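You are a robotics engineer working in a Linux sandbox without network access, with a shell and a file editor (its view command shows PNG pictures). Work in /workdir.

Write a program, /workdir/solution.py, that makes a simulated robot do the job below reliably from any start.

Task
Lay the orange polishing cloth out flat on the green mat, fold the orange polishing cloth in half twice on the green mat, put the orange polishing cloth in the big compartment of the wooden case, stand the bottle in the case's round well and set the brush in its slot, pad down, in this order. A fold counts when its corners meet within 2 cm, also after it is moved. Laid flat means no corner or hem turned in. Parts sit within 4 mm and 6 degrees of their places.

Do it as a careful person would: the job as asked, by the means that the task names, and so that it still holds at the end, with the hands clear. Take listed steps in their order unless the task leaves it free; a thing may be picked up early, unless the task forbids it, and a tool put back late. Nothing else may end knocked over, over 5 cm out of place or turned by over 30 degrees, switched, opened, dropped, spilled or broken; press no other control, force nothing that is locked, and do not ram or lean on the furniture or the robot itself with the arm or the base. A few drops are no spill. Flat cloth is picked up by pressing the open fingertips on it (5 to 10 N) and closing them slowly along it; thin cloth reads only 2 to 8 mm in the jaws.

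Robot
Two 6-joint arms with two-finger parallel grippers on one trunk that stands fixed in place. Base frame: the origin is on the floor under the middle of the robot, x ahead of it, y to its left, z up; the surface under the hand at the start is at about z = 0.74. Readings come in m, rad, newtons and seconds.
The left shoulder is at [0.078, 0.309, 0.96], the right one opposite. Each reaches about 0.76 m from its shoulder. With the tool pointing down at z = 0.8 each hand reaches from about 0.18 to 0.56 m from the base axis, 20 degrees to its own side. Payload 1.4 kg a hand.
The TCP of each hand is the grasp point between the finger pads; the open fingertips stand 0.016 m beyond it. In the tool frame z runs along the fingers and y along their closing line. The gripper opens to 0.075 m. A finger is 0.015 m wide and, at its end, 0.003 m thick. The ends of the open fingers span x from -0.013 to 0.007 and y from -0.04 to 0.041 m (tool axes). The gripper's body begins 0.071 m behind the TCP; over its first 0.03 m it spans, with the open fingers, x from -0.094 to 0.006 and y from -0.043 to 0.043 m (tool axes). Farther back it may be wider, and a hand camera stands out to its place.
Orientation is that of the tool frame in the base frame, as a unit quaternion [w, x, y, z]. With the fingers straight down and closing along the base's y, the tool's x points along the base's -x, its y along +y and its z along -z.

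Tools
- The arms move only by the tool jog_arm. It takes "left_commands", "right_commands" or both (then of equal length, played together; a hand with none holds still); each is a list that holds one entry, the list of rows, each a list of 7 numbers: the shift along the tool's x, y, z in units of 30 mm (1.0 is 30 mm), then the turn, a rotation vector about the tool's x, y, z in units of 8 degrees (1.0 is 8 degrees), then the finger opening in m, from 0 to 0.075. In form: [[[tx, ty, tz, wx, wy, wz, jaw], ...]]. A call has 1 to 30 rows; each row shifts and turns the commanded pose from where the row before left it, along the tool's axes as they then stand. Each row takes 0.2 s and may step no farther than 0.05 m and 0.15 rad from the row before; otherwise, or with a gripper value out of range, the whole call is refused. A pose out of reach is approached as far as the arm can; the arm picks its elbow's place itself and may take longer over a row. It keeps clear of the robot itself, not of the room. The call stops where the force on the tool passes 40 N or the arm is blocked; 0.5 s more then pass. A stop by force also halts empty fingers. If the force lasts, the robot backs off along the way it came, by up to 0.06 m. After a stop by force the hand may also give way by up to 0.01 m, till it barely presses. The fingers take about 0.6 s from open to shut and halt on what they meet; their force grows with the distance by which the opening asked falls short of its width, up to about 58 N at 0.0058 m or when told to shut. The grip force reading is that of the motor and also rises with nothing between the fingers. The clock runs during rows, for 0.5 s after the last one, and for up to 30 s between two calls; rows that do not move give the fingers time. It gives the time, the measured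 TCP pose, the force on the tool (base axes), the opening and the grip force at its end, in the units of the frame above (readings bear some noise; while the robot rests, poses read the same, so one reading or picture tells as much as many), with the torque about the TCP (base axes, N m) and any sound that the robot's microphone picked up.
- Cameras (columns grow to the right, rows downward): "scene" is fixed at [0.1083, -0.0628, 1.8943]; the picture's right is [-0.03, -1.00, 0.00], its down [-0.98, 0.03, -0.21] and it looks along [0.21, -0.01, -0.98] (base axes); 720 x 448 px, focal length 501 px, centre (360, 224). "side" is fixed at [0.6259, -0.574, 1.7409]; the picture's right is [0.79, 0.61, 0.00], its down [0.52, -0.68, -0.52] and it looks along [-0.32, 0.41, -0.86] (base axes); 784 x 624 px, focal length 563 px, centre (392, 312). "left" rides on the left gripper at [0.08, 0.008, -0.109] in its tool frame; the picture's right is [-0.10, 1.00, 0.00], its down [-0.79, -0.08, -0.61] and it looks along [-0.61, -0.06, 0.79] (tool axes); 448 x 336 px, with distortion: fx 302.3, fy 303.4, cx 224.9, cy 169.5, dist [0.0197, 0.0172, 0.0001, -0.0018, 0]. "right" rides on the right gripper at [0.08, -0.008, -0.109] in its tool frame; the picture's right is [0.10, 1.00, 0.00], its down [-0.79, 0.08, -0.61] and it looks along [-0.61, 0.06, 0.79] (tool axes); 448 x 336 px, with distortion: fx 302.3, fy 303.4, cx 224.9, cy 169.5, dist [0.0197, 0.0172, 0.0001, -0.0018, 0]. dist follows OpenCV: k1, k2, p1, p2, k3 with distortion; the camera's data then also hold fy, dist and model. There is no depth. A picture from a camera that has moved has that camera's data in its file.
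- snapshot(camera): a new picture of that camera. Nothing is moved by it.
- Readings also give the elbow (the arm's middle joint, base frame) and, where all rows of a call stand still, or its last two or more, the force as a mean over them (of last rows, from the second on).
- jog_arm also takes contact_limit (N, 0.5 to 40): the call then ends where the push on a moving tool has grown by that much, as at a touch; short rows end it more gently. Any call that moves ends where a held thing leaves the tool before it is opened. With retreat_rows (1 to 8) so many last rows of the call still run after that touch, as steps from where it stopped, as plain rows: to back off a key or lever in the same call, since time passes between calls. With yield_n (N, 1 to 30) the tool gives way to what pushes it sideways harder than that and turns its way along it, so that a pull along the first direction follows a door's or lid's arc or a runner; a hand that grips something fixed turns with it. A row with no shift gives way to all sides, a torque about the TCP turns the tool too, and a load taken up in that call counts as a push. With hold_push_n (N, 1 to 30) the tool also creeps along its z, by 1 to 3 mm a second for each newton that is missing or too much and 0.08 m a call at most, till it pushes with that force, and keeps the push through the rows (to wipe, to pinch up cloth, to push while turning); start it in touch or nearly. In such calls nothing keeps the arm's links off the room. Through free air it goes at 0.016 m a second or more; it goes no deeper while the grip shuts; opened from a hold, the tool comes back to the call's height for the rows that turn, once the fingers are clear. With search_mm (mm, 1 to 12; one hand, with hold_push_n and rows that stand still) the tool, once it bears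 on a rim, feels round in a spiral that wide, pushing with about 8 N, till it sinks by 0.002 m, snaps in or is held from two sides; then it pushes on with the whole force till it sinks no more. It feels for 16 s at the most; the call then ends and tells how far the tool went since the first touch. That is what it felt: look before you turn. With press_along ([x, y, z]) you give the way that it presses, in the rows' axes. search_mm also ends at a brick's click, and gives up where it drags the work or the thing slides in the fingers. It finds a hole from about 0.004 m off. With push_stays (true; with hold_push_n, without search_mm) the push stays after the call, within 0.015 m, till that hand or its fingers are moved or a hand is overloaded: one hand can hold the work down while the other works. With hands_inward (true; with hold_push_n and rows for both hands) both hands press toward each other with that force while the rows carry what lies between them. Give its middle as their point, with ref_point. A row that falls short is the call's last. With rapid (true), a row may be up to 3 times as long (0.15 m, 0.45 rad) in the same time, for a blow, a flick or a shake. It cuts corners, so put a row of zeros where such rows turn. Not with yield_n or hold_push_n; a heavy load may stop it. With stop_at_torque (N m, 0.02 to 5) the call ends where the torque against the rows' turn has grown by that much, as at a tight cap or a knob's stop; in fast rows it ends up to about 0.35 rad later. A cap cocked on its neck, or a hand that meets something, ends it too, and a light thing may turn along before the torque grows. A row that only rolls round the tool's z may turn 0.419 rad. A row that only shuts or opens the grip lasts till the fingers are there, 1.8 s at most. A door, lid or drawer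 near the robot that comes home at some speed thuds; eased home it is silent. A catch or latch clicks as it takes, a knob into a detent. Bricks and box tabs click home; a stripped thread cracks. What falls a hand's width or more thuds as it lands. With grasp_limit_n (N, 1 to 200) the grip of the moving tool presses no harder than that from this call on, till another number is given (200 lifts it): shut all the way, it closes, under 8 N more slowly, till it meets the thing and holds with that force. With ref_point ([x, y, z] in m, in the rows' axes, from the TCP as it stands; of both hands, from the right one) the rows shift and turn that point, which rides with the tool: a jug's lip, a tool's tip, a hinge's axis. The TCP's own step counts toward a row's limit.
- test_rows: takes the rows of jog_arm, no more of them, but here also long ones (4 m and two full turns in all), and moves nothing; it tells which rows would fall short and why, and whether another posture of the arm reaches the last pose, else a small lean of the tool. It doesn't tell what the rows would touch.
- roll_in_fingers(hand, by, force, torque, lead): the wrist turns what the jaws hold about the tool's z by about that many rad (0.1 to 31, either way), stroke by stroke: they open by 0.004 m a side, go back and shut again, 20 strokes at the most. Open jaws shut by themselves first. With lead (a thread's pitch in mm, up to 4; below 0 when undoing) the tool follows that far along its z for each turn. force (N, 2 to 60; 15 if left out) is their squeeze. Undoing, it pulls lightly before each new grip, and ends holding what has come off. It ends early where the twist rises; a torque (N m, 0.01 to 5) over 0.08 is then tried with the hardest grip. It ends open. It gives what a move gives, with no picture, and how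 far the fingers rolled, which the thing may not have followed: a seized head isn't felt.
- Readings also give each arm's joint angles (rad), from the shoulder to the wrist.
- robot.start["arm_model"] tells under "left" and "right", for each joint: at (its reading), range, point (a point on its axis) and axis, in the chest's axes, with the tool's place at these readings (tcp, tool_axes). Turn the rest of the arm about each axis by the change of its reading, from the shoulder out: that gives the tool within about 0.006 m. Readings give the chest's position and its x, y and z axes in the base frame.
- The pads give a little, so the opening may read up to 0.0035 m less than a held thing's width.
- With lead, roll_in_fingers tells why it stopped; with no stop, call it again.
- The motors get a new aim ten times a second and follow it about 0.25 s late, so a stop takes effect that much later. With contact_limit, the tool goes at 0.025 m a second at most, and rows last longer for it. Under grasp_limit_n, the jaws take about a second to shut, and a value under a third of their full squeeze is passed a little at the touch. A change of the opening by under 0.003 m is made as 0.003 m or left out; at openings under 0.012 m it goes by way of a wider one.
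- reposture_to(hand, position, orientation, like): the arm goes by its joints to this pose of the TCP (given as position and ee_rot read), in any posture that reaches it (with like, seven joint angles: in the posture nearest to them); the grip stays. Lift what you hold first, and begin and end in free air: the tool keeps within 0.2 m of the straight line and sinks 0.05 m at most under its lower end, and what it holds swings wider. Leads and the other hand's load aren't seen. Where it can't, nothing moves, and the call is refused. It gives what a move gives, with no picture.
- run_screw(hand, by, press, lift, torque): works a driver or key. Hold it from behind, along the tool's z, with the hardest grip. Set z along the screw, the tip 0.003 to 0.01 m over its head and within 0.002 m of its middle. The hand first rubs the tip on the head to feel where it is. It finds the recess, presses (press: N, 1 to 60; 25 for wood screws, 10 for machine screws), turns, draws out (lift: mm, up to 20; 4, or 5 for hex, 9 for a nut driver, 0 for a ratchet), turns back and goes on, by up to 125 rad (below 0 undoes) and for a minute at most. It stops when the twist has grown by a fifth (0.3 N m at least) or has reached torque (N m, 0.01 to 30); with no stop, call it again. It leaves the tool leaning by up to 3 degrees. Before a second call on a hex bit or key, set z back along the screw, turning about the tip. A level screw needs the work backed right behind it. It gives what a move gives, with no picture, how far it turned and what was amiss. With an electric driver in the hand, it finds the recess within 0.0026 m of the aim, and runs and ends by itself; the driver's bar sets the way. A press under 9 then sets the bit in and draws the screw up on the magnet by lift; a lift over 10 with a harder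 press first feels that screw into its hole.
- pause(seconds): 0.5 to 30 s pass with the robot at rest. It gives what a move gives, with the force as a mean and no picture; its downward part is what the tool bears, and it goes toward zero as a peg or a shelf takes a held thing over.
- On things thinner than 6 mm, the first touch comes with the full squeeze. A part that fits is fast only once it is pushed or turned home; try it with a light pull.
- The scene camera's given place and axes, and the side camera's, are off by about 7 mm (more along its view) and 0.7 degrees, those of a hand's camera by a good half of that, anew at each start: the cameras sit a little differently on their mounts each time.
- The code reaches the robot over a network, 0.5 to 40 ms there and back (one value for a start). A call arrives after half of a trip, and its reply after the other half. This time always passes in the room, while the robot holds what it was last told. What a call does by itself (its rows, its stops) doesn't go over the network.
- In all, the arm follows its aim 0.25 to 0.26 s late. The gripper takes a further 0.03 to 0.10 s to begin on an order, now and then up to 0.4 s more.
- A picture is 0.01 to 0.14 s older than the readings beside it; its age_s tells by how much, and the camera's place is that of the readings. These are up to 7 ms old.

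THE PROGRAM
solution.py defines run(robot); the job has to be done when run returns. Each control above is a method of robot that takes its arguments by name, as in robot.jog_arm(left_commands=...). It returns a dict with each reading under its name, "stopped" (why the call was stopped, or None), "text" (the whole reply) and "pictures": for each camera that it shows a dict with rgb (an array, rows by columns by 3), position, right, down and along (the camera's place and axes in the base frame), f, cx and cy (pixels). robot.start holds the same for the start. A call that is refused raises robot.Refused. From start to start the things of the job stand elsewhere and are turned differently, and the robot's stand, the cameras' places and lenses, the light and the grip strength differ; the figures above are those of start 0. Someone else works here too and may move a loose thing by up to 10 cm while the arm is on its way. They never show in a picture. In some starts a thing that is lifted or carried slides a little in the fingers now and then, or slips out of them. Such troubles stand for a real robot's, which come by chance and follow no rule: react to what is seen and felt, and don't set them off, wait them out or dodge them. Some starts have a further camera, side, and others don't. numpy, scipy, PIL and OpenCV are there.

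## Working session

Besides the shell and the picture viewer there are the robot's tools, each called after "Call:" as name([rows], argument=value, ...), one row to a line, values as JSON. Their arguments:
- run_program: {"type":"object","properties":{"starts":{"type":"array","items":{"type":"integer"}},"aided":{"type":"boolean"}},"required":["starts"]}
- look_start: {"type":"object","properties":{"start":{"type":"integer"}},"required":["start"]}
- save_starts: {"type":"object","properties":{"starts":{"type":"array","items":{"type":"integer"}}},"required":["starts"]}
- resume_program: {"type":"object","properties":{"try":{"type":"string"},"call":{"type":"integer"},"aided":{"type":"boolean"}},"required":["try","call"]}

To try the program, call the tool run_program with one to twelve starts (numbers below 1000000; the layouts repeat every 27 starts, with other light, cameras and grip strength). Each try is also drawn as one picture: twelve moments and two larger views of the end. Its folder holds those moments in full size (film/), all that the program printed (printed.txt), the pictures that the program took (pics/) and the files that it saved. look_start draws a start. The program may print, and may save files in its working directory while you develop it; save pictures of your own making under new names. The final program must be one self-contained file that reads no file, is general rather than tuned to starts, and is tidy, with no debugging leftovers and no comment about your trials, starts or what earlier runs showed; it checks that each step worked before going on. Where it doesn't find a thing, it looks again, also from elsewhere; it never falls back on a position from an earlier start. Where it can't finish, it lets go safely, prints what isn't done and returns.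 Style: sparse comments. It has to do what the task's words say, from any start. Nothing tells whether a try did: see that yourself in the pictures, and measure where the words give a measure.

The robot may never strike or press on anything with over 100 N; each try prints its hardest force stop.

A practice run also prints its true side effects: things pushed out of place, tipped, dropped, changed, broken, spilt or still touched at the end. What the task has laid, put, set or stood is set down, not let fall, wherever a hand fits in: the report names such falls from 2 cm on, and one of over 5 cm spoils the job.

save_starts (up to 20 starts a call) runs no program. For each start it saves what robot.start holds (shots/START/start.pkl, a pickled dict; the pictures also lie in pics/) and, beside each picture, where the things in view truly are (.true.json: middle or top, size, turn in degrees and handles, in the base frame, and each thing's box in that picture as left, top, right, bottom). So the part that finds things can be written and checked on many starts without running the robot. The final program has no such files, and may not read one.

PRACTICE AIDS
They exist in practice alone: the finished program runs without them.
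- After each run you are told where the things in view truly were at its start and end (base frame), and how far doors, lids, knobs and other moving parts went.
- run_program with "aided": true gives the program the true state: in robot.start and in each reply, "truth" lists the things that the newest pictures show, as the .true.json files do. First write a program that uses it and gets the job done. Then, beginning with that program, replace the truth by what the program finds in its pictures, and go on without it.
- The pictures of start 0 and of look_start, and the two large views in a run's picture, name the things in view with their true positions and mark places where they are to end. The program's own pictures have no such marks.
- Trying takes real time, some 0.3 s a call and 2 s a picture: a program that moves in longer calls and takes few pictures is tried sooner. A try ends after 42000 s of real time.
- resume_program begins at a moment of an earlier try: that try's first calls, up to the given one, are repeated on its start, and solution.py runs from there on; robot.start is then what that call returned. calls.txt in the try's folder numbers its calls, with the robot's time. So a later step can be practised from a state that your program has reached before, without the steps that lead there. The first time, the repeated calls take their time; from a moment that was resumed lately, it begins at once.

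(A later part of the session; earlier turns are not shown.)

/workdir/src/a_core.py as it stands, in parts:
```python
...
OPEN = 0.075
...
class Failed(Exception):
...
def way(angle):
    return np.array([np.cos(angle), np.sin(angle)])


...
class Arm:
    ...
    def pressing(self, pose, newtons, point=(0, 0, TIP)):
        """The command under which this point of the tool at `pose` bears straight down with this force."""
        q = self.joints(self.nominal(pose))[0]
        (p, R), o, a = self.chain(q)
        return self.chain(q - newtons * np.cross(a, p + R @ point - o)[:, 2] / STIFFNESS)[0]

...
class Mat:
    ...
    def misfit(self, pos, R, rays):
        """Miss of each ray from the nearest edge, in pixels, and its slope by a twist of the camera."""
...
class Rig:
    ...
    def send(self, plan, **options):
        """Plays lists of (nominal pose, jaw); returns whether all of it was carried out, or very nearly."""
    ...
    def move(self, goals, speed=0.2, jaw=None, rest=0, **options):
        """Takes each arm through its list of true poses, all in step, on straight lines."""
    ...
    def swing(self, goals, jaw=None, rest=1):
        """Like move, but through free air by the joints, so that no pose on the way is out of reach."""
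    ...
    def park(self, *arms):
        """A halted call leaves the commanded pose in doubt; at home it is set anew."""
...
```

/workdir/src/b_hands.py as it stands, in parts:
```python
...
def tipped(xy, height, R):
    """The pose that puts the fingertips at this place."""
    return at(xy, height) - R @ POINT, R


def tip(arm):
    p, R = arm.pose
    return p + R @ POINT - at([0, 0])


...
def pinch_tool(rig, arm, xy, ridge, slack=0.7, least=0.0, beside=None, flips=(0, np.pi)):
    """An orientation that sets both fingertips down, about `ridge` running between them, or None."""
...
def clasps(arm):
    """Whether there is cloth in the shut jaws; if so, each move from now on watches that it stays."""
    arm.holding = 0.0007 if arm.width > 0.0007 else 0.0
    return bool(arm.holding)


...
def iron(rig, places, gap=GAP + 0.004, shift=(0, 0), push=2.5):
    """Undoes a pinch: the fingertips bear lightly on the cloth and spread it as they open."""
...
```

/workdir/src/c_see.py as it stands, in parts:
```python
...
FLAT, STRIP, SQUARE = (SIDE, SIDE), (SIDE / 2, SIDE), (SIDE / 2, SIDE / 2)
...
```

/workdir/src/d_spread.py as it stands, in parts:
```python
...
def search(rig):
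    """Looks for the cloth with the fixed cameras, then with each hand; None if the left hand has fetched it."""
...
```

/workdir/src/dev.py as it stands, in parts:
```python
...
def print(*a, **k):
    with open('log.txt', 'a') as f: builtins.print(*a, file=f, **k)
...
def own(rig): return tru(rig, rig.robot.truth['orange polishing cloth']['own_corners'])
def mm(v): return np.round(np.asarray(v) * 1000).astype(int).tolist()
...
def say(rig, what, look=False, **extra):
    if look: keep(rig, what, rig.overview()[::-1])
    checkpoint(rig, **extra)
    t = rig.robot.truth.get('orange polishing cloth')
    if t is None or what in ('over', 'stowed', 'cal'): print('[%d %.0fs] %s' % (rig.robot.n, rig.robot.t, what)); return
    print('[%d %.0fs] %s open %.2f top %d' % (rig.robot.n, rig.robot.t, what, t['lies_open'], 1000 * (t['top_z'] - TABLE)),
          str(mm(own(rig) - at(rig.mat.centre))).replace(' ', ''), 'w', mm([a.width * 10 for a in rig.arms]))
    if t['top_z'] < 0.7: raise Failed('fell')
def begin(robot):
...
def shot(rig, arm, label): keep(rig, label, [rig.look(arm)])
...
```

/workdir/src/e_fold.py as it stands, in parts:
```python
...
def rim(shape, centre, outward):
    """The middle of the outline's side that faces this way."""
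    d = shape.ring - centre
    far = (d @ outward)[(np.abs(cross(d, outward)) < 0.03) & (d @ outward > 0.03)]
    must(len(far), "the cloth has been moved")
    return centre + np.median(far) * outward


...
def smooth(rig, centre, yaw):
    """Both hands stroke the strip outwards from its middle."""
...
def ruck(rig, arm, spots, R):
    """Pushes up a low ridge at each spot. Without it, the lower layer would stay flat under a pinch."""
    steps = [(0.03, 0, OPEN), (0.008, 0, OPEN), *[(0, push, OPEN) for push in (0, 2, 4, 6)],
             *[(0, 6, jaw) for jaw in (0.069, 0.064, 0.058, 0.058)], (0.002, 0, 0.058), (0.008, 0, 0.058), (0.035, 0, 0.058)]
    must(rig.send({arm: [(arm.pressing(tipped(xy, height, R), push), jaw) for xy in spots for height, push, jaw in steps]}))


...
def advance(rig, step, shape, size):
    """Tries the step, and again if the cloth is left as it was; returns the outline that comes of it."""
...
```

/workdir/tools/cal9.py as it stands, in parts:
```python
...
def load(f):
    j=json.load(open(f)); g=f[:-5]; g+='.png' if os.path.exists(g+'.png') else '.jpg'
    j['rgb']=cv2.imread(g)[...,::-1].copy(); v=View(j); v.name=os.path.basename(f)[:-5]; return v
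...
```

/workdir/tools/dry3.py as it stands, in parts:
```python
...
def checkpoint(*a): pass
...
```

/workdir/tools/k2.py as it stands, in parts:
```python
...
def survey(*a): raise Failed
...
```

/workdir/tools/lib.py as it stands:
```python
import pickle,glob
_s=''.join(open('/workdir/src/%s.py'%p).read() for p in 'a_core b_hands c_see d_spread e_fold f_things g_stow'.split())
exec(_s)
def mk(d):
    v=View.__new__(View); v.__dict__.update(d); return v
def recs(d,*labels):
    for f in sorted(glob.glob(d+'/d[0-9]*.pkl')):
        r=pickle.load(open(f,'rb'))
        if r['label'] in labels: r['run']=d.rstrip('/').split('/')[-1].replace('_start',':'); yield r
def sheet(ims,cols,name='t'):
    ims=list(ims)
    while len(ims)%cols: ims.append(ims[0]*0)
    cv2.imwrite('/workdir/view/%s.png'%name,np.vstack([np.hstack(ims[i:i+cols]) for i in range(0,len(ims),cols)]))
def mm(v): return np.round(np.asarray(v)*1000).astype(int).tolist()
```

View /workdir/view/t.png

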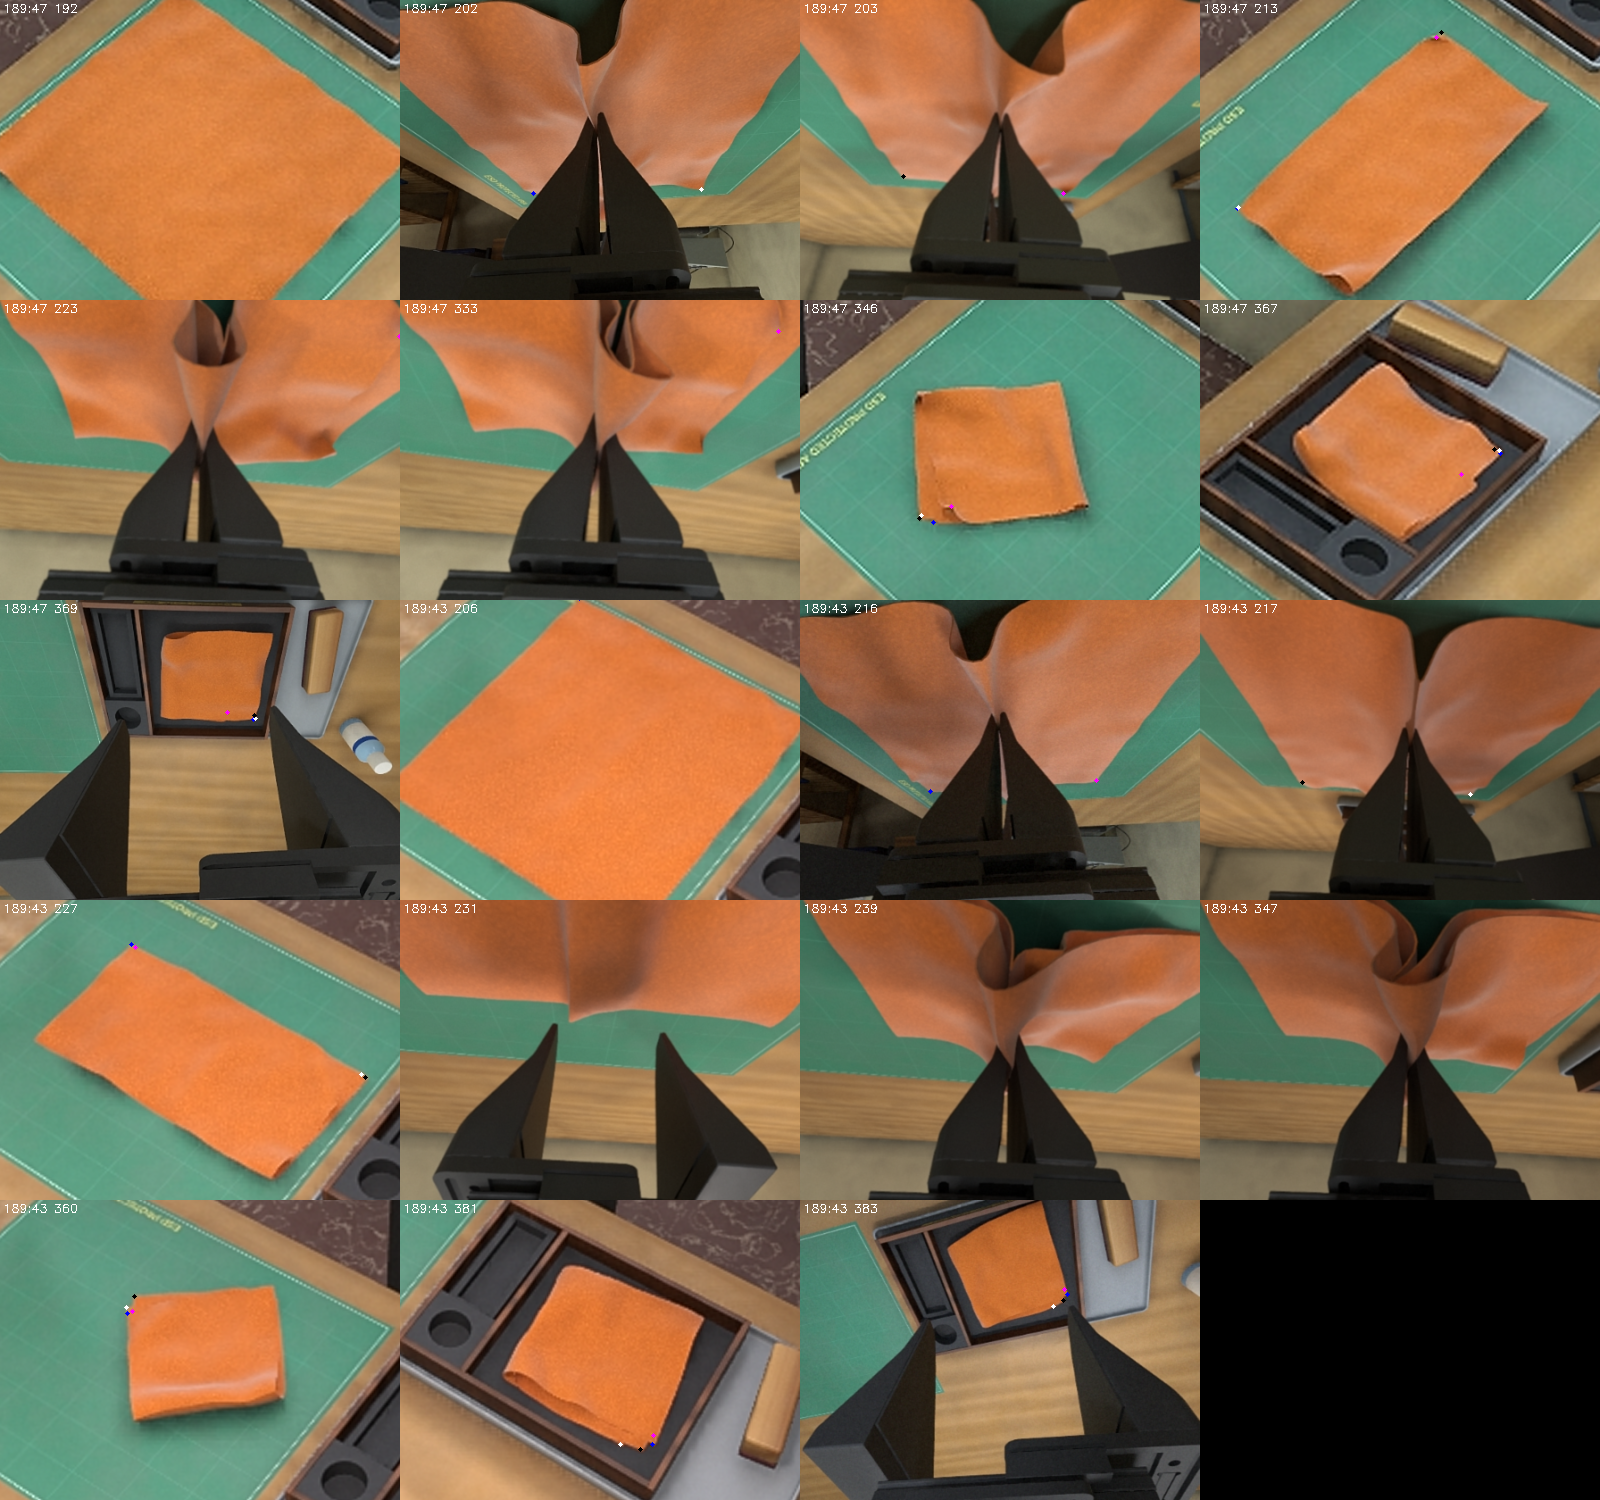

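```bash
cd /workdir && cat > tools/rounds.py <<'E'
import sys,glob,re
for pat in sys.argv[1:]:
  for d in sorted(glob.glob('/workdir/runs/'+pat),key=lambda s:(s.split('_')[0],int(s.split('start')[1]))):
    out=[]
    for l in open(d+'/log.txt'):
        l=l.strip(); m=re.match(r'\[(\d+)(?: (\d+)s)?\] +(.*)',l); n,t,b=m.groups() if m else (None,None,l)
        p=b.split()
        if b.startswith('take '):
            z=re.search(r'(c\d) miss (\d+).* w (\d+)',b); out.append('%s:%s~%s/w%s'%(p[1][0].upper(),*z.groups()))
        elif b.startswith('trail'): out.append('t%s@%s'%(p[3][2:4],n))
        elif b.startswith('folded'): out.append('fo@%s'%n)
        elif b.startswith('hang ') and ' of ' in b: out.append('h%s'%p[1][2:4])
        elif b.startswith('lying'): out.append('ly%s'%p[1])
        elif b.startswith('free '): out.append('a%s@%s\n    '%(p[2].replace('0.','.'),n))
        elif b.startswith('relay'): out.append('FLIP' if p[1]=='1' else 'rl')
        elif b.startswith('stretch'): out.append('m'+p[2])
        elif b.startswith('no tool'): out.append('notool%s%s'%(p[2][0].upper(),''.join(p[3:])))
        elif b.startswith('not there'): out.append('nothere')
        elif b.startswith('flat') or b.startswith('pinched'): out.append('FLAT@%s,%ss'%(n,t)); break
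        elif b.startswith('Trying'):
            if out[-1][0]!='{': out.append('{'+b.split(': ')[1]+'}')
    print(d.split('/')[-1],'\n    ',' '.join(out))
E
python3 tools/rounds.py '189_*' '166_*' | cut -c1-260
```

```text
189_start2 
     a.24@53
     R:c2~49/w22 t25@67 L:c0~11/w22 h24 fo@82 R:c1~0/w19 h18 ly176 {a move was cut short} a.68@115
     rl L:c0~4/w19 R:c1~2/w19 h22 ly187 a.60@139
     rl L:c0~32/w0 R:c1~10/w23 L:c0~32/w0 L:c0~32/w0 t23@171 L:c3~1/w10 h22 fo@186 R:c0~51/w22 h23 ly205 a.43@209
     R:c1~4/w0 R:c1~5/w19 t27@231 L:c3~35/w19 h25 fo@246 R:c0~16/w22 h19 ly163 h19 a.58@270
     R:c1~1/w17 t22@284 L:c3~59/w22 h20 fo@299 notoolR[-53,59] t23@305 R:c1~10/w28 h20 fo@320 L:c2~12/w19 h16 ly178 a.98@348
     FLIP
189_start4 
     a.26@53
     R:c2~1/w23 t21@67 L:c1~45/w21 h19 fo@82 t25@88 R:c3~3/w0 R:c3~17/w18 h22 fo@111 notoolL[-57,5] t25@118 L:c1~12/w5 L:c1~13/w16 h22 fo@141 R:c0~43/w2 R:c0~57/w0 R:c0~78/w0 a.39@174
     R:c2~0/w18 t29@189 L:c0~1/w21 h27 fo@204 R:c3~29/w26 R:c3~41/w0 R:c3~37/w0 t31@235 R:c2~5/w23 h29 fo@250 notoolL[-27,-7] t30@257 L:c0~4/w26 h28 fo@272 R:c1~37/w18 h22 ly46 h21 a.29@296
     R:c1~98/w18 t19@310 L:c0~26/w18 h16 fo@325 R:c3~52/w18 h17 ly164 h18 a.62@349
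     rl
189_start5 
     a.24@53
     R:c2~1/w30 t22@67 L:c0~1/w19 h21 fo@82 R:c1~44/w25 h17 ly129 h19 a.56@106
     R:c2~1/w19 t26@120 L:c3~27/w0 L:c3~29/w36 h21 fo@143 t21@149 R:c2~61/w27 h19 fo@164 t24@170 t24@187 L:c0~31/w25 h22 fo@202 a.35@208
     R:c2~1/w21 t27@222 L:c0~7/w27 h25 fo@237 R:c1~29/w21 h17 ly159 h17 a.52@261
     R:c1~49/w30 t26@275 L:c3~2/w21 h24 fo@290 R:c0~23/w25 h16 ly62 h17 a.24@314
     R:c1~24/w32 t22@328 L:c3~3/w21 h20 fo@343 R:c0~15/w23 h19 ly200
189_start12 
     a.25@53
     R:c0~9/w27 t22@68 L:c2~43/w23 h20 fo@83 R:c1~2/w21 h20 ly141 h20 a.41@107
     R:c1~52/w21 t25@121 L:c3~19/w18 h23 fo@136 R:c0~1/w36 R:c0~7/w33 R:c0~5/w27 h14 ly56 h14 a.30@176
     R:c1~42/w0 R:c1~45/w21 t18@198 L:c3~43/w75 h16 fo@213 t24@219 R:c1~69/w27 h19 fo@234 L:c0~2/w21 h19 ly165 a.58@257
     R:c3~6/w18 t28@271 L:c1~5/w18 h27 fo@287 R:c1~17/w18 h23 ly228 a.56@312
     R:c2~98/w23 t23@326 L:c0~12/w21 h21 fo@341 R:c1~4/w23 h17 ly185
189_start27 
     a.26@53
     R:c2~75/w25 t27@67 L:c0~1/w22 h25 fo@82 R:c1~29/w19 h15 ly178 a.72@110
     rl L:c0~2/w19 R:c1~58/w34 h16 ly178 a.81@142
     rl L:c0~1/w19 R:c1~47/w34 h16 ly169 a.79@171
     R:c3~4/w19 t25@185 L:c1~24/w22 h23 fo@200 R:c2~0/w15 h20 ly166 a.97@228
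     rl L:c1~26/w19 R:c2~1/w19 h23 ly159 h23 a.67@253
     rl L:c0~3/w22 R:c3~1/w22 h23 ly190 a1.05@282
     m4 m4 FLAT@289,494s
189_start34 
     a.38@53
     R:c3~1/w16 t25@67 L:c1~0/w16 h24 fo@82 R:c2~4/w28 R:c2~3/w19 h16 ly166 {a move was cut short}
189_start35 
     a.36@53
     R:c2~1/w20 t26@67 L:c0~0/w20 h25 fo@82 notoolR[-35,88] t26@88 R:c2~6/w26 h24 fo@103 L:c3~44/w20 h18 ly156 h18 a.40@129
     R:c1~1/w0 R:c1~2/w20 t20@151 L:c0~41/w20 h18 fo@166 notoolR[-58,144] t22@172 R:c1~52/w17 h18 fo@187 L:c3~2/w23 h23 ly82 h24 a.40@211
     R:c0~0/w20 t18@225 L:c3~39/w23 h14 fo@240 t25@246 R:c1~3/w23 h23 fo@261 L:c2~2/w23 h19 ly194 a.65@286
     rl L:c2~7/w20 R:c1~20/w35 h21 ly150 h21 a.34@314
     R:c2~51/w26 t26@328 L:c0~4/w26 h24 fo@343 R:c1~2/w20 h19 ly190
189_start43 
     a.35@53
     R:c0~41/w32 t25@67 L:c2~0/w22 h24 fo@82 R:c3~0/w18 h21 ly194 a.98@110
     rl L:c2~4/w22 R:c3~1/w22 h23 ly194 a1.02@139
     m9 m8 m8 FLIP L:c2~2/w22 R:c3~0/w22 h23 a.84@170
     rl L:c1~4/w22 R:c0~1/w22 h22 ly192 a1.05@199
     m4 m4 FLAT@206,333s
189_start47 
     a.22@53
     R:c0~2/w21 t23@68 L:c2~26/w21 h21 fo@83 R:c1~21/w21 h17 ly179 a1.01@111
     m10 m8 m8 FLIP L:c2~0/w23 R:c1~4/w23 h23 a.91@142
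     m18 m25 m19 rl L:c3~11/w21 R:c0~2/w18 h22 ly186 a1.04@185
     m4 m4 FLAT@192,298s
189_start48 
     a.25@53
     R:c2~65/w19 t26@67 L:c0~0/w25 h24 fo@82 R:c1~8/w19 h18 ly171 {a move was cut short}
166_start2 
     a.24@53
     R:c2~48/w22 t26@67 L:c0~1/w23 h24 fo@82 R:c1~3/w19 h18 ly163 h19 a.37@106
     R:c1~37/w28 t23@120 L:c3~28/w0 L:c3~9/w17 h20 fo@143 R:c2~0/w19 h18 ly154 h18 a.71@167
     rl L:c0~0/w22 R:c1~6/w22 h23 ly183 a1.03@196
     m4 m4 FLAT@None,Nones
166_start4 
     a.26@53
     R:c2~3/w23 t21@67 notoolL[56,62] t21@73 L:c1~27/w21 h20 fo@88 t21@94 R:c2~46/w23 h19 fo@109 L:c0~1/w18 h23 ly51 h24 a.36@133
     R:c3~4/w18 t28@147 L:c0~1/w23 h26 fo@162 R:c3~20/w18 h20 ly183 a1.03@190
     m5 m4 FLAT@None,Nones
166_start9 
     a.30@53
     R:c3~3/w17 t26@68 notoolL[35,110] t27@74 L:c1~1/w20 h25 fo@89 R:c0~69/w20 h18 ly35 h19 a.40@113
     R:c3~16/w32 t23@127 L:c1~4/w17 h22 fo@142 notoolR[-43,57] t24@151 R:c3~62/w20 h20 fo@166 notoolL[-21,43] t21@173 L:c1~4/w20 h20 fo@188 notoolR[-30,53] a.35@194
     notoolR[130,122] a.35@203
     t13@215 a.25@221
     t15@233 a.26@239
     t13@251 a.28@257
     t18@269 L:c0~17/w26 h16 fo@284 R:c3~6/w28 R:c3~6/w38 R:c3~5/w26 h15 ly85 h15 a.26@324
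     R:c2~13/w23 t24@338 L:c0~6/w20 h23 fo@353 R:c1~0/w23 h20 ly166 {a move was cut short}
166_start12 
     a.25@53
     R:c2~68/w21 t23@67 L:c0~0/w23 h21 fo@82 R:c1~2/w21 h21 ly195 a1.02@110
     m4 m4 FLAT@None,Nones
166_start14 
     a.22@53
     R:c2~55/w19 t24@67 L:c0~22/w22 h22 fo@82 R:c1~2/w19 h22 ly171 a1.03@110
     m3 m4 FLAT@None,Nones
166_start27 
     a.26@53
     R:c2~77/w28 t25@67 L:c0~2/w22 h24 fo@82 R:c1~1/w19 h17 ly196 a.94@110
     rl L:c0~3/w22 R:c1~0/w19 h23 ly198 a1.03@139
     m6 m4 FLAT@None,Nones
166_start28 
     a.26@53
     R:c2~3/w20 t32@67 L:c0~2/w22 h30 fo@82 R:c1~5/w34 R:c1~10/w28 R:c1~5/w28 h13 ly36 h13 a.33@127
     R:c2~1/w20 t29@141 L:c0~11/w25 h28 fo@156 R:c3~23/w30 R:c3~25/w20 h15 ly77 h15 a.27@190
     R:c1~36/w25 t16@204 a.26@210
     t18@222 notoolL[-80,-15] t19@231 L:c1~13/w20 h17 fo@246 R:c0~17/w27 R:c0~7/w25 h13 ly41 h14 a.24@280
     R:c1~15/w23 t23@295 L:c3~3/w25 h19 fo@310 R:c2~3/w23 h18 ly151 h18 a.51@336
     R:c1~5/w0 R:c1~14/w17 t24@358 L:c3~15/w20 h20 fo@373 R:c0~37/w21 h13 ly73 h13 a.26@399
     R:c1~27/w16 t22@414 L:c3~14/w20 h19
166_start30 
     a.25@53
     R:c2~5/w26 t23@67 notoolL[12,63] t23@73 L:c0~29/w31 h21 fo@88 t22@95 R:c2~7/w28 h20 fo@110 t22@118 notoolL[14,54] t23@124 L:c0~14/w31 h19 fo@139 a.26@147
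     R:c0~13/w23 t24@162 L:c0~41/w18 h17 fo@177 t26@183 R:c0~4/w21 h24 fo@198 notoolL[-23,96] t29@205 L:c2~7/w21 h27 fo@220 R:c3~35/w21 h14 ly176 a.59@243
     R:c0~54/w23 t25@257 L:c2~1/w23 h24 fo@272 R:c3~27/w31 R:c3~20/w28 R:c3~15/w31 h10 ly21 h11 a.29@314
     R:c2~2/w21 t26@328 L:c0~5/w26 h25 fo@343 R:c3~38/w21 h14 ly165 a.86@371
     rl L:c0~8/w23 R:c1~24/w18 h20 ly193 a1.03@400
     m9 m5 m8 FLIP
166_start34 
     a.38@53
     R:c3~1/w16 t26@67 L:c1~2/w22 h24 fo@82 R:c0~18/w19 h22 ly179 a1.04@110
     m4 m4 FLAT@None,Nones
166_start43 
     a.35@53
     R:c0~39/w32 t25@67 L:c2~9/w22 h23 fo@82 R:c3~1/w18 h18 ly165 {a move was cut short} a.53@115
     R:c3~2/w0 R:c3~15/w18 t22@137 L:c1~3/w18 h20 fo@152 R:c2~1/w22 h20 ly194 a1.02@180
     m3 m3 FLAT@None,Nones
166_start47 
     a.22@53
     R:c0~1/w21 t27@68 L:c2~1/w21 h24 fo@83 R:c1~23/w21 h16 ly186 a.98@114
     rl L:c2~2/w18 R:c1~3/w21 h23 ly198 a1.04@143
     m4 m4 FLAT@None,Nones
166_start48 
     a.25@53
     R:c2~2/w19 t24@67 L:c0~0/w19 h22 fo@82 R:c1~1/w22 h20 ly204 a1.03@110
     m3 m3 FLAT@None,Nones
```

```bash
cd /workdir && S=0.42 G=1 python3 tools/fp.py survey 8 240 166_start2:60:196 189_start2:60:140 189_start27:60:282 189_start35:240:400 && python3 -c "
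from PIL import Image; print(Image.open('/workdir/view/t.png').size)"
```

```text
(1920, 1260)
```

View /workdir/view/t.png

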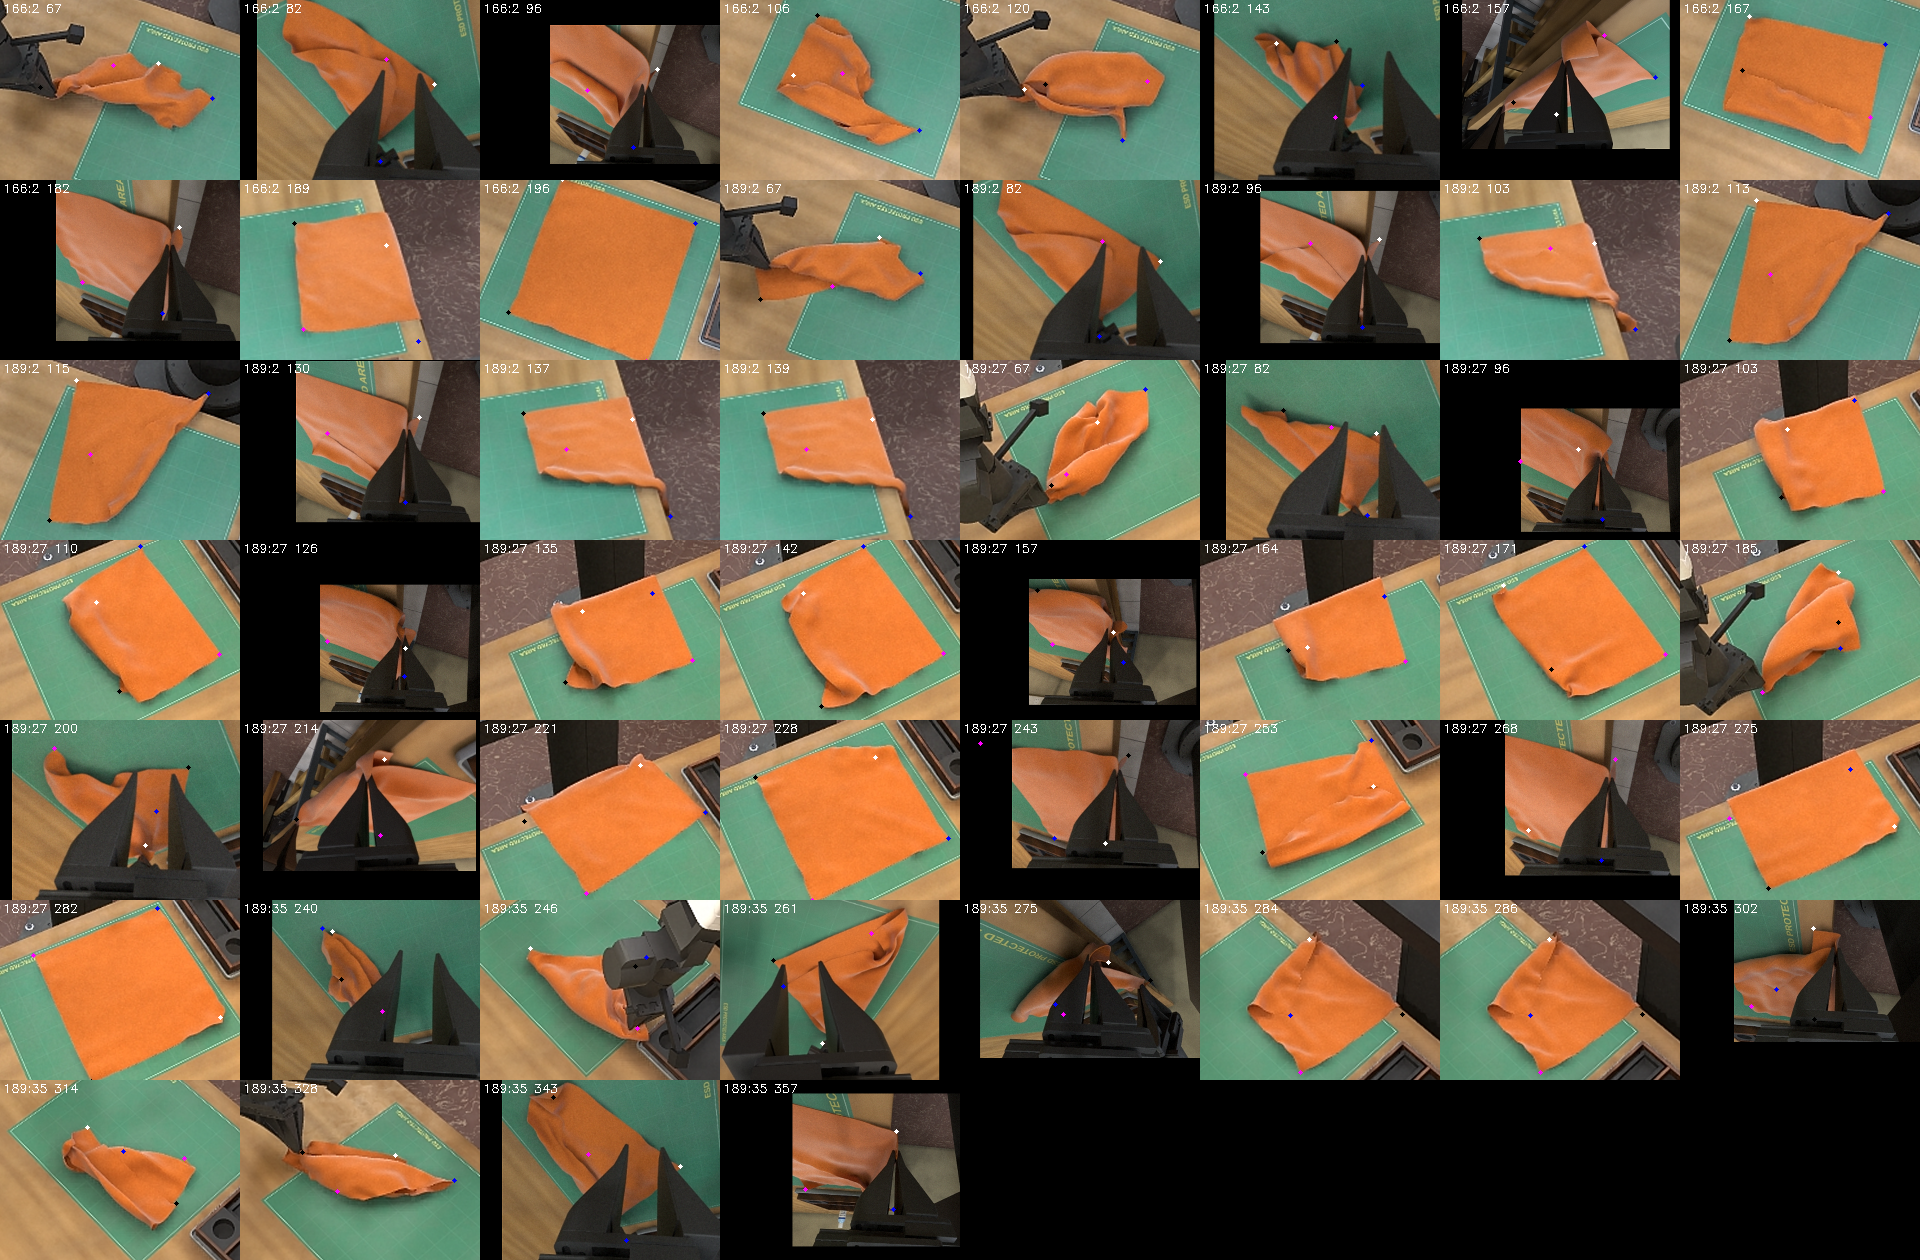

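```bash
cd /workdir && sed -n '8,24p' runs/189_start48/log.txt | cut -c1-230; grep -n "" runs/189_start48/calls.txt | sed -n '100,110p' | cut -c1-300; echo; grep -E "^ +! (17[0-9]) " runs/189_start5/log.txt | cut -c1-200 | head -3; grep -hE "^ +! [0-9]+ " runs/166_start{28,30,47}/log.txt runs/189_start{27,35}/log.txt | cut -c1-200; ls runs/189_start48 | head -30 | tr '\n' ' '; cat tools/lib.py | head -40
```

```text
   corners [([81, 152], 3, 10.9, -0.74, ''), ([-71, 31], 197, 16.8, 0.83, 'T'), ([107, -96], 252, 19.9, 0.94, 'T')]
   take right [-67, 33] c1 miss 8 body -0.8 tilt 0.55 gap 46 w 19
[90 132s]   hang 0.187 of 0.195 open 0.15 top 248 [[96,133,241],[104,-75,200],[94,-90,81],[124,95,86]] w [25, 19]
[96 136s]   lying 171 open 0.58 top 41 [[-202,136,41],[-218,-79,-1],[-61,-71,1],[-8,90,3]] w [25, 19]
[103 150s] over1 open 0.57 top 30 [[-210,148,-2],[-199,-63,-84],[-62,-71,1],[-8,90,3]] w [245, 248]
   ! 105 left hand out of reach, approached as far as the arm can: row 1 (row 1: the arm would meet the other arm; short by 0.011 m and 0.035 rad)
   ! 106 left hand out of reach, approached as far as the arm can: row 1 (row 1: the arm would meet the other arm; short by 0.03 m and 0.07 rad)
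Trying again: a move was cut short
[113 164s] over1 open 0.57 top 30 [[-210,148,-2],[-199,-63,-84],[-62,-71,1],[-8,90,3]] w [251, 251]
   ! 115 left hand out of reach, approached as far as the arm can: row 1 (row 1: the arm would meet the other arm; short by 0.013 m and 0.035 rad)
   ! 116 left hand out of reach, approached as far as the arm can: row 1 (row 1: the arm would meet the other arm; short by 0.032 m and 0.07 rad)
Trying again: a move was cut short
[123 179s] over1 open 0.57 top 30 [[-210,148,-2],[-199,-63,-84],[-62,-71,1],[-8,90,3]] w [251, 248]
   ! 125 left hand out of reach, approached as far as the arm can: row 1 (row 1: the arm would meet the other arm; short by 0.014 m and 0.052 rad)
   ! 126 left hand out of reach, approached as far as the arm can: row 1 (row 1: the arm would meet the other arm; short by 0.029 m and 0.087 rad)
Trying again: a move was cut short
[133 193s] over1 open 0.56 top 28 [[-210,148,-2],[-199,-63,-84],[-61,-68,1],[-8,88,3]] w [248, 251]
100:100 148.7 s jog_arm
101:101 149.6 s jog_arm
102:102 149.6 s snapshot
103:103 149.7 s snapshot
104:104 154.2 s jog_arm
105:105 155.0 s jog_arm
106:106 155.7 s jog_arm
107:107 157.3 s jog_arm
108:108 158.4 s jog_arm
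109:109 162.8 s jog_arm
110:110 163.5 s reposture_to

   ! 173 left hand out of reach, approached as far as the arm can: row 5 (row 5: joint 6 at its end (1 is at the shoulder); short by 0.003 m and 0.14 rad)
   ! 174 left hand out of reach, approached as far as the arm can: row 1 (row 1: joint 6 at its end (1 is at the shoulder); short by 0.004 m and 0.14 rad)
   ! 175 left hand out of reach, approached as far as the arm can: row 1 (row 1: joint 6 at its end (1 is at the shoulder); short by 0.003 m and 0.122 rad)
   ! 115 left hand out of reach, approached as far as the arm can: row 12 (row 12: the arm is stretched; short by 0.009 m and 0.052 rad)
   ! 116 left hand out of reach, approached as far as the arm can: row 1 (row 1: the arm is stretched; short by 0.014 m and 0.07 rad)
   ! 117 left hand out of reach, approached as far as the arm can: row 1 (row 1: the arm is stretched; short by 0.014 m and 0.07 rad)
   ! 118 left hand out of reach, approached as far as the arm can: row 1 (row 1: the arm is stretched; short by 0.024 m and 0.14 rad)
   ! 181 left hand out of reach, approached as far as the arm can: row 12 (row 12: the arm is stretched; short by 0.023 m and 0.105 rad)
   ! 240 left hand out of reach, approached as far as the arm can: row 11 (row 11: the arm is stretched; short by 0.008 m and 0.035 rad)
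   ! 271 left hand out of reach, approached as far as the arm can: row 11 (row 11: the arm is stretched; short by 0.029 m and 0.122 rad)
   ! 327 left hand out of reach, approached as far as the arm can: row 11 (row 11: the arm is stretched; short by 0.012 m and 0.052 rad)
   ! 390 left hand out of reach, approached as far as the arm can: row 11 (row 11: the arm is stretched; short by 0.028 m and 0.122 rad)
   ! 82 left hand out of reach, approached as far as the arm can: row 11 (row 11: the arm is stretched; short by 0.006 m and 0.017 rad)
   ! 104 left hand out of reach, approached as far as the arm can: row 11 (row 11: the arm is stretched; short by 0.011 m and 0.035 rad)
   ! 133 left hand out of reach, approached as far as the arm can: row 11 (row 11: the arm is stretched; short by 0.008 m and 0.017 rad)
   ! 140 left hand out of reach, approached as far as the arm can: row 2 (row 2: the arm is stretched; short by 0.028 m and 0.017 rad)
   ! 305 left hand out of reach, approached as far as the arm can: row 11 (row 11: the arm is stretched; short by 0.03 m and 0.122 rad)
   ! 90 left hand out of reach, approached as far as the arm can: row 6 (row 6: the arm would meet the other arm; short by 0.004 m and 0.017 rad)
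   ! 305 left hand out of reach, approached as far as the arm can: row 7 (row 7: the arm can't take that pose from this posture; short by 0.006 m and 0.0 rad)
   ! 113 right hand out of reach, approached as far as the arm can: row 8 (row 8: the arm would meet the robot's body; short by 0.003 m and 0.0 rad)
   ! 271 right hand out of reach, approached as far as the arm can: row 8 (row 8: the arm would meet the robot's body; short by 0.011 m and 0.0 rad)
   ! 353 left hand out of reach, approached as far as the arm can: row 8 (row 8: the arm would meet the robot's body; short by 0.016 m and 0.017 rad)
calls.txt d001.pkl d002.pkl d003.pkl d004.pkl d005.pkl d006.pkl d007.pkl d008.pkl d009.pkl d010.pkl d011.pkl d012.pkl d013.pkl d014.pkl d015.pkl d016.pkl d017.pkl d018.pkl d019.pkl d020.pkl d021.pkl d022.pkl d023.pkl d024.pkl d025.pkl d026.pkl d027.pkl d028.pkl d029.pkl import pickle,glob
_s=''.join(open('/workdir/src/%s.py'%p).read() for p in 'a_core b_hands c_see d_spread e_fold f_things g_stow'.split())
exec(_s)
def mk(d):
    v=View.__new__(View); v.__dict__.update(d); return v
def recs(d,*labels):
    for f in sorted(glob.glob(d+'/d[0-9]*.pkl')):
        r=pickle.load(open(f,'rb'))
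        if r['label'] in labels: r['run']=d.rstrip('/').split('/')[-1].replace('_start',':'); yield r
def sheet(ims,cols,name='t'):
    ims=list(ims)
    while len(ims)%cols: ims.append(ims[0]*0)
    cv2.imwrite('/workdir/view/%s.png'%name,np.vstack([np.hstack(ims[i:i+cols]) for i in range(0,len(ims),cols)]))
def mm(v): return np.round(np.asarray(v)*1000).astype(int).tolist()
```

```bash
cd /workdir && grep -l "fell" runs/*/log.txt | tr '\n' ' '; echo; grep -h "left the tool" runs/1[0-9][0-9]_*/log.txt | sed -E 's/.*\[(.[a-z_]+., .[a-z_]+., .[a-z_]+.)\].*/\1/' | sort | uniq -c | sort -rn | head; grep -c "lost its hold" runs/1[0-9][0-9]_*/log.txt | grep -v ":0" | tr '\n' ' '; python3 - <<'E'
import pickle,json
r=pickle.load(open('/workdir/runs/189_start43/d030.pkl','rb'))
print(r['truth']['orange polishing cloth']); print(list(r['truth']))
E
```

```text
runs/128_start0/log.txt 
      4 'pinch', 'move', 'send'
      4 'pinch', 'grip', 'send'
      3 'pinch', 'bear', 'send'
      3 'carry', 'move', 'send'
      1 'take', 'pinch', 'move'
      1 'take', 'pinch', 'grip'
      1 'advance', 'fold_twice', 'bear'
      1    ! stopped 718 stopped in row 3 (left hand): the held thing left the tool; the commanded pose is now the measured one
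      1    ! stopped 515 stopped in row 2 (right hand): the held thing left the tool; the commanded pose is now the measured one
      1    ! stopped 452 stopped in row 3 (right hand): the held thing left the tool; the commanded pose is now the measured one
runs/165_start27/log.txt:1 runs/165_start32/log.txt:1 {'name': 'orange polishing cloth', 'centre': [0.409, -0.066, 0.748], 'corners': [[0.479, -0.157, 0.741], [0.489, 0.014, 0.745], [0.367, 0.046, 0.742], [0.354, -0.167, 0.741]], 'top_z': 0.783, 'own_corners': [[0.354, -0.167, 0.741], [0.366, 0.036, 0.742], [0.367, 0.046, 0.742], [0.353, -0.163, 0.741]], 'lies_open': 0.39}
['orange polishing cloth', 'green mat', 'big compartment of the wooden case', 'cleaner bottle', 'record brush', 'cleaning job tray', 'wooden case', 'channel one fader', 'channel two fader', 'channel three fader']
```

```bash
cd /workdir && grep -B6 -A2 "fell" runs/128_start0/log.txt | cut -c1-210; for s in 27 32; do grep -B4 "lost its hold" runs/165_start$s/log.txt | cut -c1-250; done; grep -B2 -A2 -h "left the tool.*'carry'" runs/1[0-9][0-9]_*/log.txt | cut -c1-250; ls runs | grep -E "^1[0-9][0-9]_" | sed 's/.*start//' | sort -n | uniq -c | awk '{printf "%s:%s ", $2, $1}'
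```

```text
[553 988s] relay open 0.94 top 16 [[124,-82,4],[103,161,11],[-142,160,8],[-62,-25,3]] w [0, 0]
   take left [-143, 153] c2 miss 6 body 0.4 tilt 0.65 gap 46 w 23
   take right [-60, -87] c3 miss 61 body 2.4 tilt 0.30 gap 46 w 19
[562 1012s]   hang 0.227 of 0.236 open 0.18 top 256 [[146,-133,100],[118,90,47],[99,163,246],[100,-36,190]] w [23, 19]
[568 1016s]   lying 178 open 0.72 top 51 [[-69,-148,5],[-17,88,11],[-200,162,44],[-210,-34,-17]] w [23, 19]
[575 1024s] over1 open 0.39 top -706 [[-162,-191,-729],[-149,14,-728],[-237,110,-739],[-156,-62,-727]] w [255, 251]
Not put away: the cloth, the bottle and the brush (fell).
[658 1077s] over1 open 0.51 top 28 [[-106,-20,6],[-199,111,-65],[-201,-65,-61],[-8,-64,12]] w [251, 251]
[660 1077s] free area 0.50 stray 13 open 0.51 top 28 [[-106,-20,6],[-199,111,-65],[-201,-65,-61],[-8,-64,12]] w [251, 251]
   take right [-1, -70] c3 miss 9 body -3.1 tilt 0.00 gap 42 w 22
   ! stopped 671 row 5 (right hand): the held thing left the tool; the commanded pose is now the ['carry', 'move', 'send'] [0.5, -0.8, 1.0] [2.6, 0.6, -0.2] [0.2717, 0.3987, 0.9785] [0.4238, -0.1484, 0.9274]
Trying again: the right hand lost its hold
[82 121s] folded open 0.52 top 28 [[-64,61,1],[40,79,22],[-23,-133,3],[15,-179,1]] w [18, 248]
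   corners [([-64, 61], 151, 4.0, 1.0, 'T'), ([15, -177], 264, 4.5, 0.77, 'T'), ([99, -148], 225, 5.8, 1.0, '')]
   no tool right [-64, 61]
   ! stopped 86 row 4 (left hand): the held thing left the tool; the commanded pose is now the  ['carry', 'move', 'send'] [1.3, -0.6, -1.2] [0.6, -1.0, 0.0] [0.522, 0.0716, 0.8866] [0.2689, -0.4252, 0.9801]
Trying again: the left hand lost its hold
[660 1077s] free area 0.50 stray 13 open 0.51 top 28 [[-106,-20,6],[-199,111,-65],[-201,-65,-61],[-8,-64,12]] w [251, 251]
   take right [-1, -70] c3 miss 9 body -3.1 tilt 0.00 gap 42 w 22
   ! stopped 671 row 5 (right hand): the held thing left the tool; the commanded pose is now the ['carry', 'move', 'send'] [0.5, -0.8, 1.0] [2.6, 0.6, -0.2] [0.2717, 0.3987, 0.9785] [0.4238, -0.1484, 0.9274]
Trying again: the right hand lost its hold
[676 1100s] over1 open 0.53 top 31 [[-89,-15,10],[-201,98,-64],[-201,-83,-47],[7,-64,11]] w [251, 245]
--
   corners [([-64, 61], 151, 4.0, 1.0, 'T'), ([15, -177], 264, 4.5, 0.77, 'T'), ([99, -148], 225, 5.8, 1.0, '')]
   no tool right [-64, 61]
   ! stopped 86 row 4 (left hand): the held thing left the tool; the commanded pose is now the  ['carry', 'move', 'send'] [1.3, -0.6, -1.2] [0.6, -1.0, 0.0] [0.522, 0.0716, 0.8866] [0.2689, -0.4252, 0.9801]
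Trying again: the left hand lost its hold
[92 136s] free area 0.54 stray 18 open 0.54 top 29 [[-65,61,1],[32,88,21],[-23,-133,3],[15,-179,1]] w [248, 248]
--
[271 460s] trail right far 0.281 open 0.45 top 40 [[-17,-139,1],[-7,42,10],[-12,-92,1],[59,-266,9]] w [252, 18]
   take left [-10, 37] c1 miss 5 body 0.0 tilt 0.10 gap 40 w 18
   ! stopped 278 row 3 (left hand): the held thing left the tool; the commanded pose is now the  ['carry', 'move', 'send'] [1.4, -0.5, 0.1] [2.5, 0.2, -1.1] [0.4556, 0.0108, 0.8008] [0.5184, -0.2354, 0.7986]
[280 488s]   hang 0.270 of 0.268 open 0.27 top 229 [[-161,-143,11],[-18,-33,30],[-160,-140,3],[-133,-157,215]] w [9, 18]
[287 498s] folded open 0.41 top 32 [[-85,-194,32],[10,-23,5],[-131,-111,1],[108,-137,17]] w [9, 249]
0:17 1:5 2:4 3:1 4:8 5:8 7:2 8:9 9:8 10:1 11:9 12:4 14:25 16:2 17:2 20:5 21:9 27:3 28:2 30:2 31:1 32:1 33:1 34:3 35:2 36:1 43:3 47:3 48:3 
```

```bash
cd /workdir && ls -d src_bak* ; grep -n -i -E "taut|tension|shake|rapid" src/*.py src_bak*/d_spread.py | cut -c1-200 | head -30; cat tools/dry2.py | head -60; cat tools/build.py
```

```text
src_bak_060
src_bak_108
src_bak_127
src_bak_128
src_bak_136
src_bak_161
src_bak_166
src_bak_184
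src/e_fold.py:191:    """The cloth hangs flat from the upright hand; its tail is drawn over the bay's wall to keep all layers taut."""
src/exp4.py:32:    rig.overview(); say(rig, 'taut')
exec(open('/workdir/tools/dry0.py').read())
import time
class S2:
    grid=Grid([0.5,0],0.5,0.01); bare=np.zeros((101,101),bool)
def survey(*a): return S2
for m in MATS:
    out=[]
    for hs in ('right','left'):
        rig=setup(m); rig.edge=-0.185; h=getattr(rig,hs); f=rig.other(h); t0=time.time()
        rig.swing({h:reach(rig,h,rig.mat.point(0,0),0.02,h.bearing(m),0.3)}); cur.clear(); h.body=0.0
        trail(rig,h,0.27); say(rig,'t')
        al=unit([np.interp(m[0],(0.5,0.575),(0.42,0.42 if h.sign>0 else 0.1)),0.9*h.sign])
        ok=''.join('+' if pinch_tool(rig,f,tip(h)[:2]-al*(d-0.035),heading(al)) is not None else '-' for d in (0.2,0.23,0.26,0.29,0.32))
        xy=tip(h)[:2]-al*0.25; R=pinch_tool(rig,f,xy,heading(al)); f.body=wrap(heading(al)-facing(R)); rig.swing({f:tipped(xy,0.015,R)}); cur.clear()
        lay_away(rig,np.pi/2); say(rig,'a'); let_go(rig,[h]); peer(rig,h,rig.mat.point(0,lane(rig))); ph=mm(tip(h)[2]); say(rig,'p')
        xy=rig.mat.point(-0.04,lane(rig)); R=pinch_tool(rig,h,xy,-h.sign*np.pi/4); h.body=wrap(-facing(R)); rig.swing({h:tipped(xy,0.015,R)}); cur.clear()
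        lay_flat(rig); say(rig,'rel')
        builtins.print(m,hs[0],ok,ph,' '.join('%s %.2f/%d%s'%(w.strip()[:2],min(a,b),1000*c,'' if d else '!') for w,a,b,c,d in log),'%.0fs'%(time.time()-t0))
import sys,pickle,base64,glob
# build.py part part ... [@run:n ...]
res=[];parts=[]
for a in sys.argv[1:]:
    if a[0]=='@':
        d,n=a[1:].split(':');n=int(n)
        res.append((n,pickle.load(open(f'/workdir/runs/{d}/state.pkl','rb'))[n]))
    else: parts+=('a_core b_hands c_see d_spread e_fold f_things g_stow h_run dev'.split() if a=='ALL' else [a])
s=''.join(open(f'/workdir/src/{p}.py').read() for p in parts)
if 'dev' in parts: s+='\nRESUME = '+(repr(base64.b64encode(pickle.dumps(res))) if res else 'None')+'\n'
compile(s,'solution.py','exec')
open('/workdir/solution.py','w').write(s)
import symtable,builtins
top=symtable.symtable(s,'s','exec'); known={x.get_name() for x in top.get_symbols() if x.is_assigned() or x.is_imported() or x.is_namespace()}|set(dir(builtins))
def walk(t):
    for x in t.get_symbols():
        if x.is_global() and x.is_referenced() and x.get_name() not in known: print('UNDEFINED',x.get_name(),'in',t.get_name())
    for c in t.get_children(): walk(c)
walk(top)
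import re,collections
print(*['TWICE '+k for k,v in collections.Counter(re.findall(r'^def (\w+)',s,re.M)).items() if v>1 and k not in('run','spreadof')],end='')
```

```bash
cd /workdir && cp -r src src_bak_189 && cat > src/x_trial.py <<'E'

def trial(rig, name, seeds, gap, stop, lift, tilt, push=6, marks=(), last=False, d=0.0):
    shape = survey(rig); a = rig.right
    centre, yaw, mis = shape.misfit(STRIP)
    centre = np.mean([rim(shape, centre, way(yaw + side * np.pi / 2)) for side in (1, -1)], 0)
    along = way(yaw + np.pi / 2)
    c0 = own(rig)[rig.order]
    line = ['%-5s [%d] off %s mid %d' % (name, rig.robot.n, str(mm([(c0[1] - c0[0])[:2], (c0[2] - c0[3])[:2]])).replace(' ', ''), mm((centre - c0[:, :2].mean(0)) @ along))]
    if mis > 0.025: raise Failed('messy')
    def note(w):
        shot(rig, a, 'f'); checkpoint(rig); m = mm((own(rig)[rig.order] - c0)[:, :2] @ along)
        line.append('%s:%d/%d(%+d,%+d)' % (w, -m[1], m[2], m[0] - m[1], m[2] - m[3]))
    xy = centre + d * way(yaw); R = pinch_tool(rig, a, xy, yaw, 0.1, tilt, flips=[0]); places = {a: (xy, R)}
    P = lambda f, h=0: a.pressing(tipped(xy, h, R), f)
    rig.swing({a: tipped(xy, 0.045, R)}, jaw=OPEN)
    if seeds: ruck(rig, a, [centre + s * way(yaw) for s in seeds], R); note('seed')
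    rows = [(P(0, 0.025), gap), (P(0, 0.008), gap)] + [(P(f), gap) for f in np.linspace(0, push, 4)]
    g0 = gap
    for g1 in [*marks, stop]:
        rows += [(P(push), g) for g in np.linspace(g0, g1, int((g0 - g1) / 0.005) + 1)[1:]] + [(P(push), g1)]
        rig.send({a: rows}); rows, g0 = [], g1; note('g%d' % mm(a.width))
    if stop:
        rig.send({a: [(P(0, lift), stop)] * 3 + [(P(0, lift), g) for g in np.linspace(stop, 0, 6)[1:]] + [(P(0, lift), 0)]}); note('shut h%.1f' % (1000 * tip(a)[2]))
    rig.move({a: tipped(xy, 0.03, R)}, speed=0.1); note('up')
    print(' '.join(line), 'tilt %.2f w' % np.arccos(-R[2, 2]), mm(a.width * 10))
    if last and 0.002 < a.width < 0.005: clasps(a); return yaw, R
    iron(rig, places, OPEN, push=4)
    smooth(rig, centre, yaw); rig.park()
E
cat > src/exp85.py <<'E'
def main(robot):
    global LIMIT
    LIMIT = 1900
    rig = begin(robot)
    shape = survey(rig); say(rig, 'flat')
    shape = advance(rig, fold_once, shape, FLAT)
    S = (-0.05, 0.04)
    trial(rig, 'steps', S, 0.074, 0, 0, 0.45, marks=(0.062, 0.05, 0.04, 0.03, 0.02))
    trial(rig, 'l40', S, 0.074, 0.04, 0.005, 0.45)
    trial(rig, 'l40t0', S, 0.074, 0.04, 0.005, 0.0)
    trial(rig, 'l32', S, 0.074, 0.032, 0.005, 0.45)
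E
python3 tools/build.py ALL x_trial exp85 @166_start14:117
```

```text
(no output)
```

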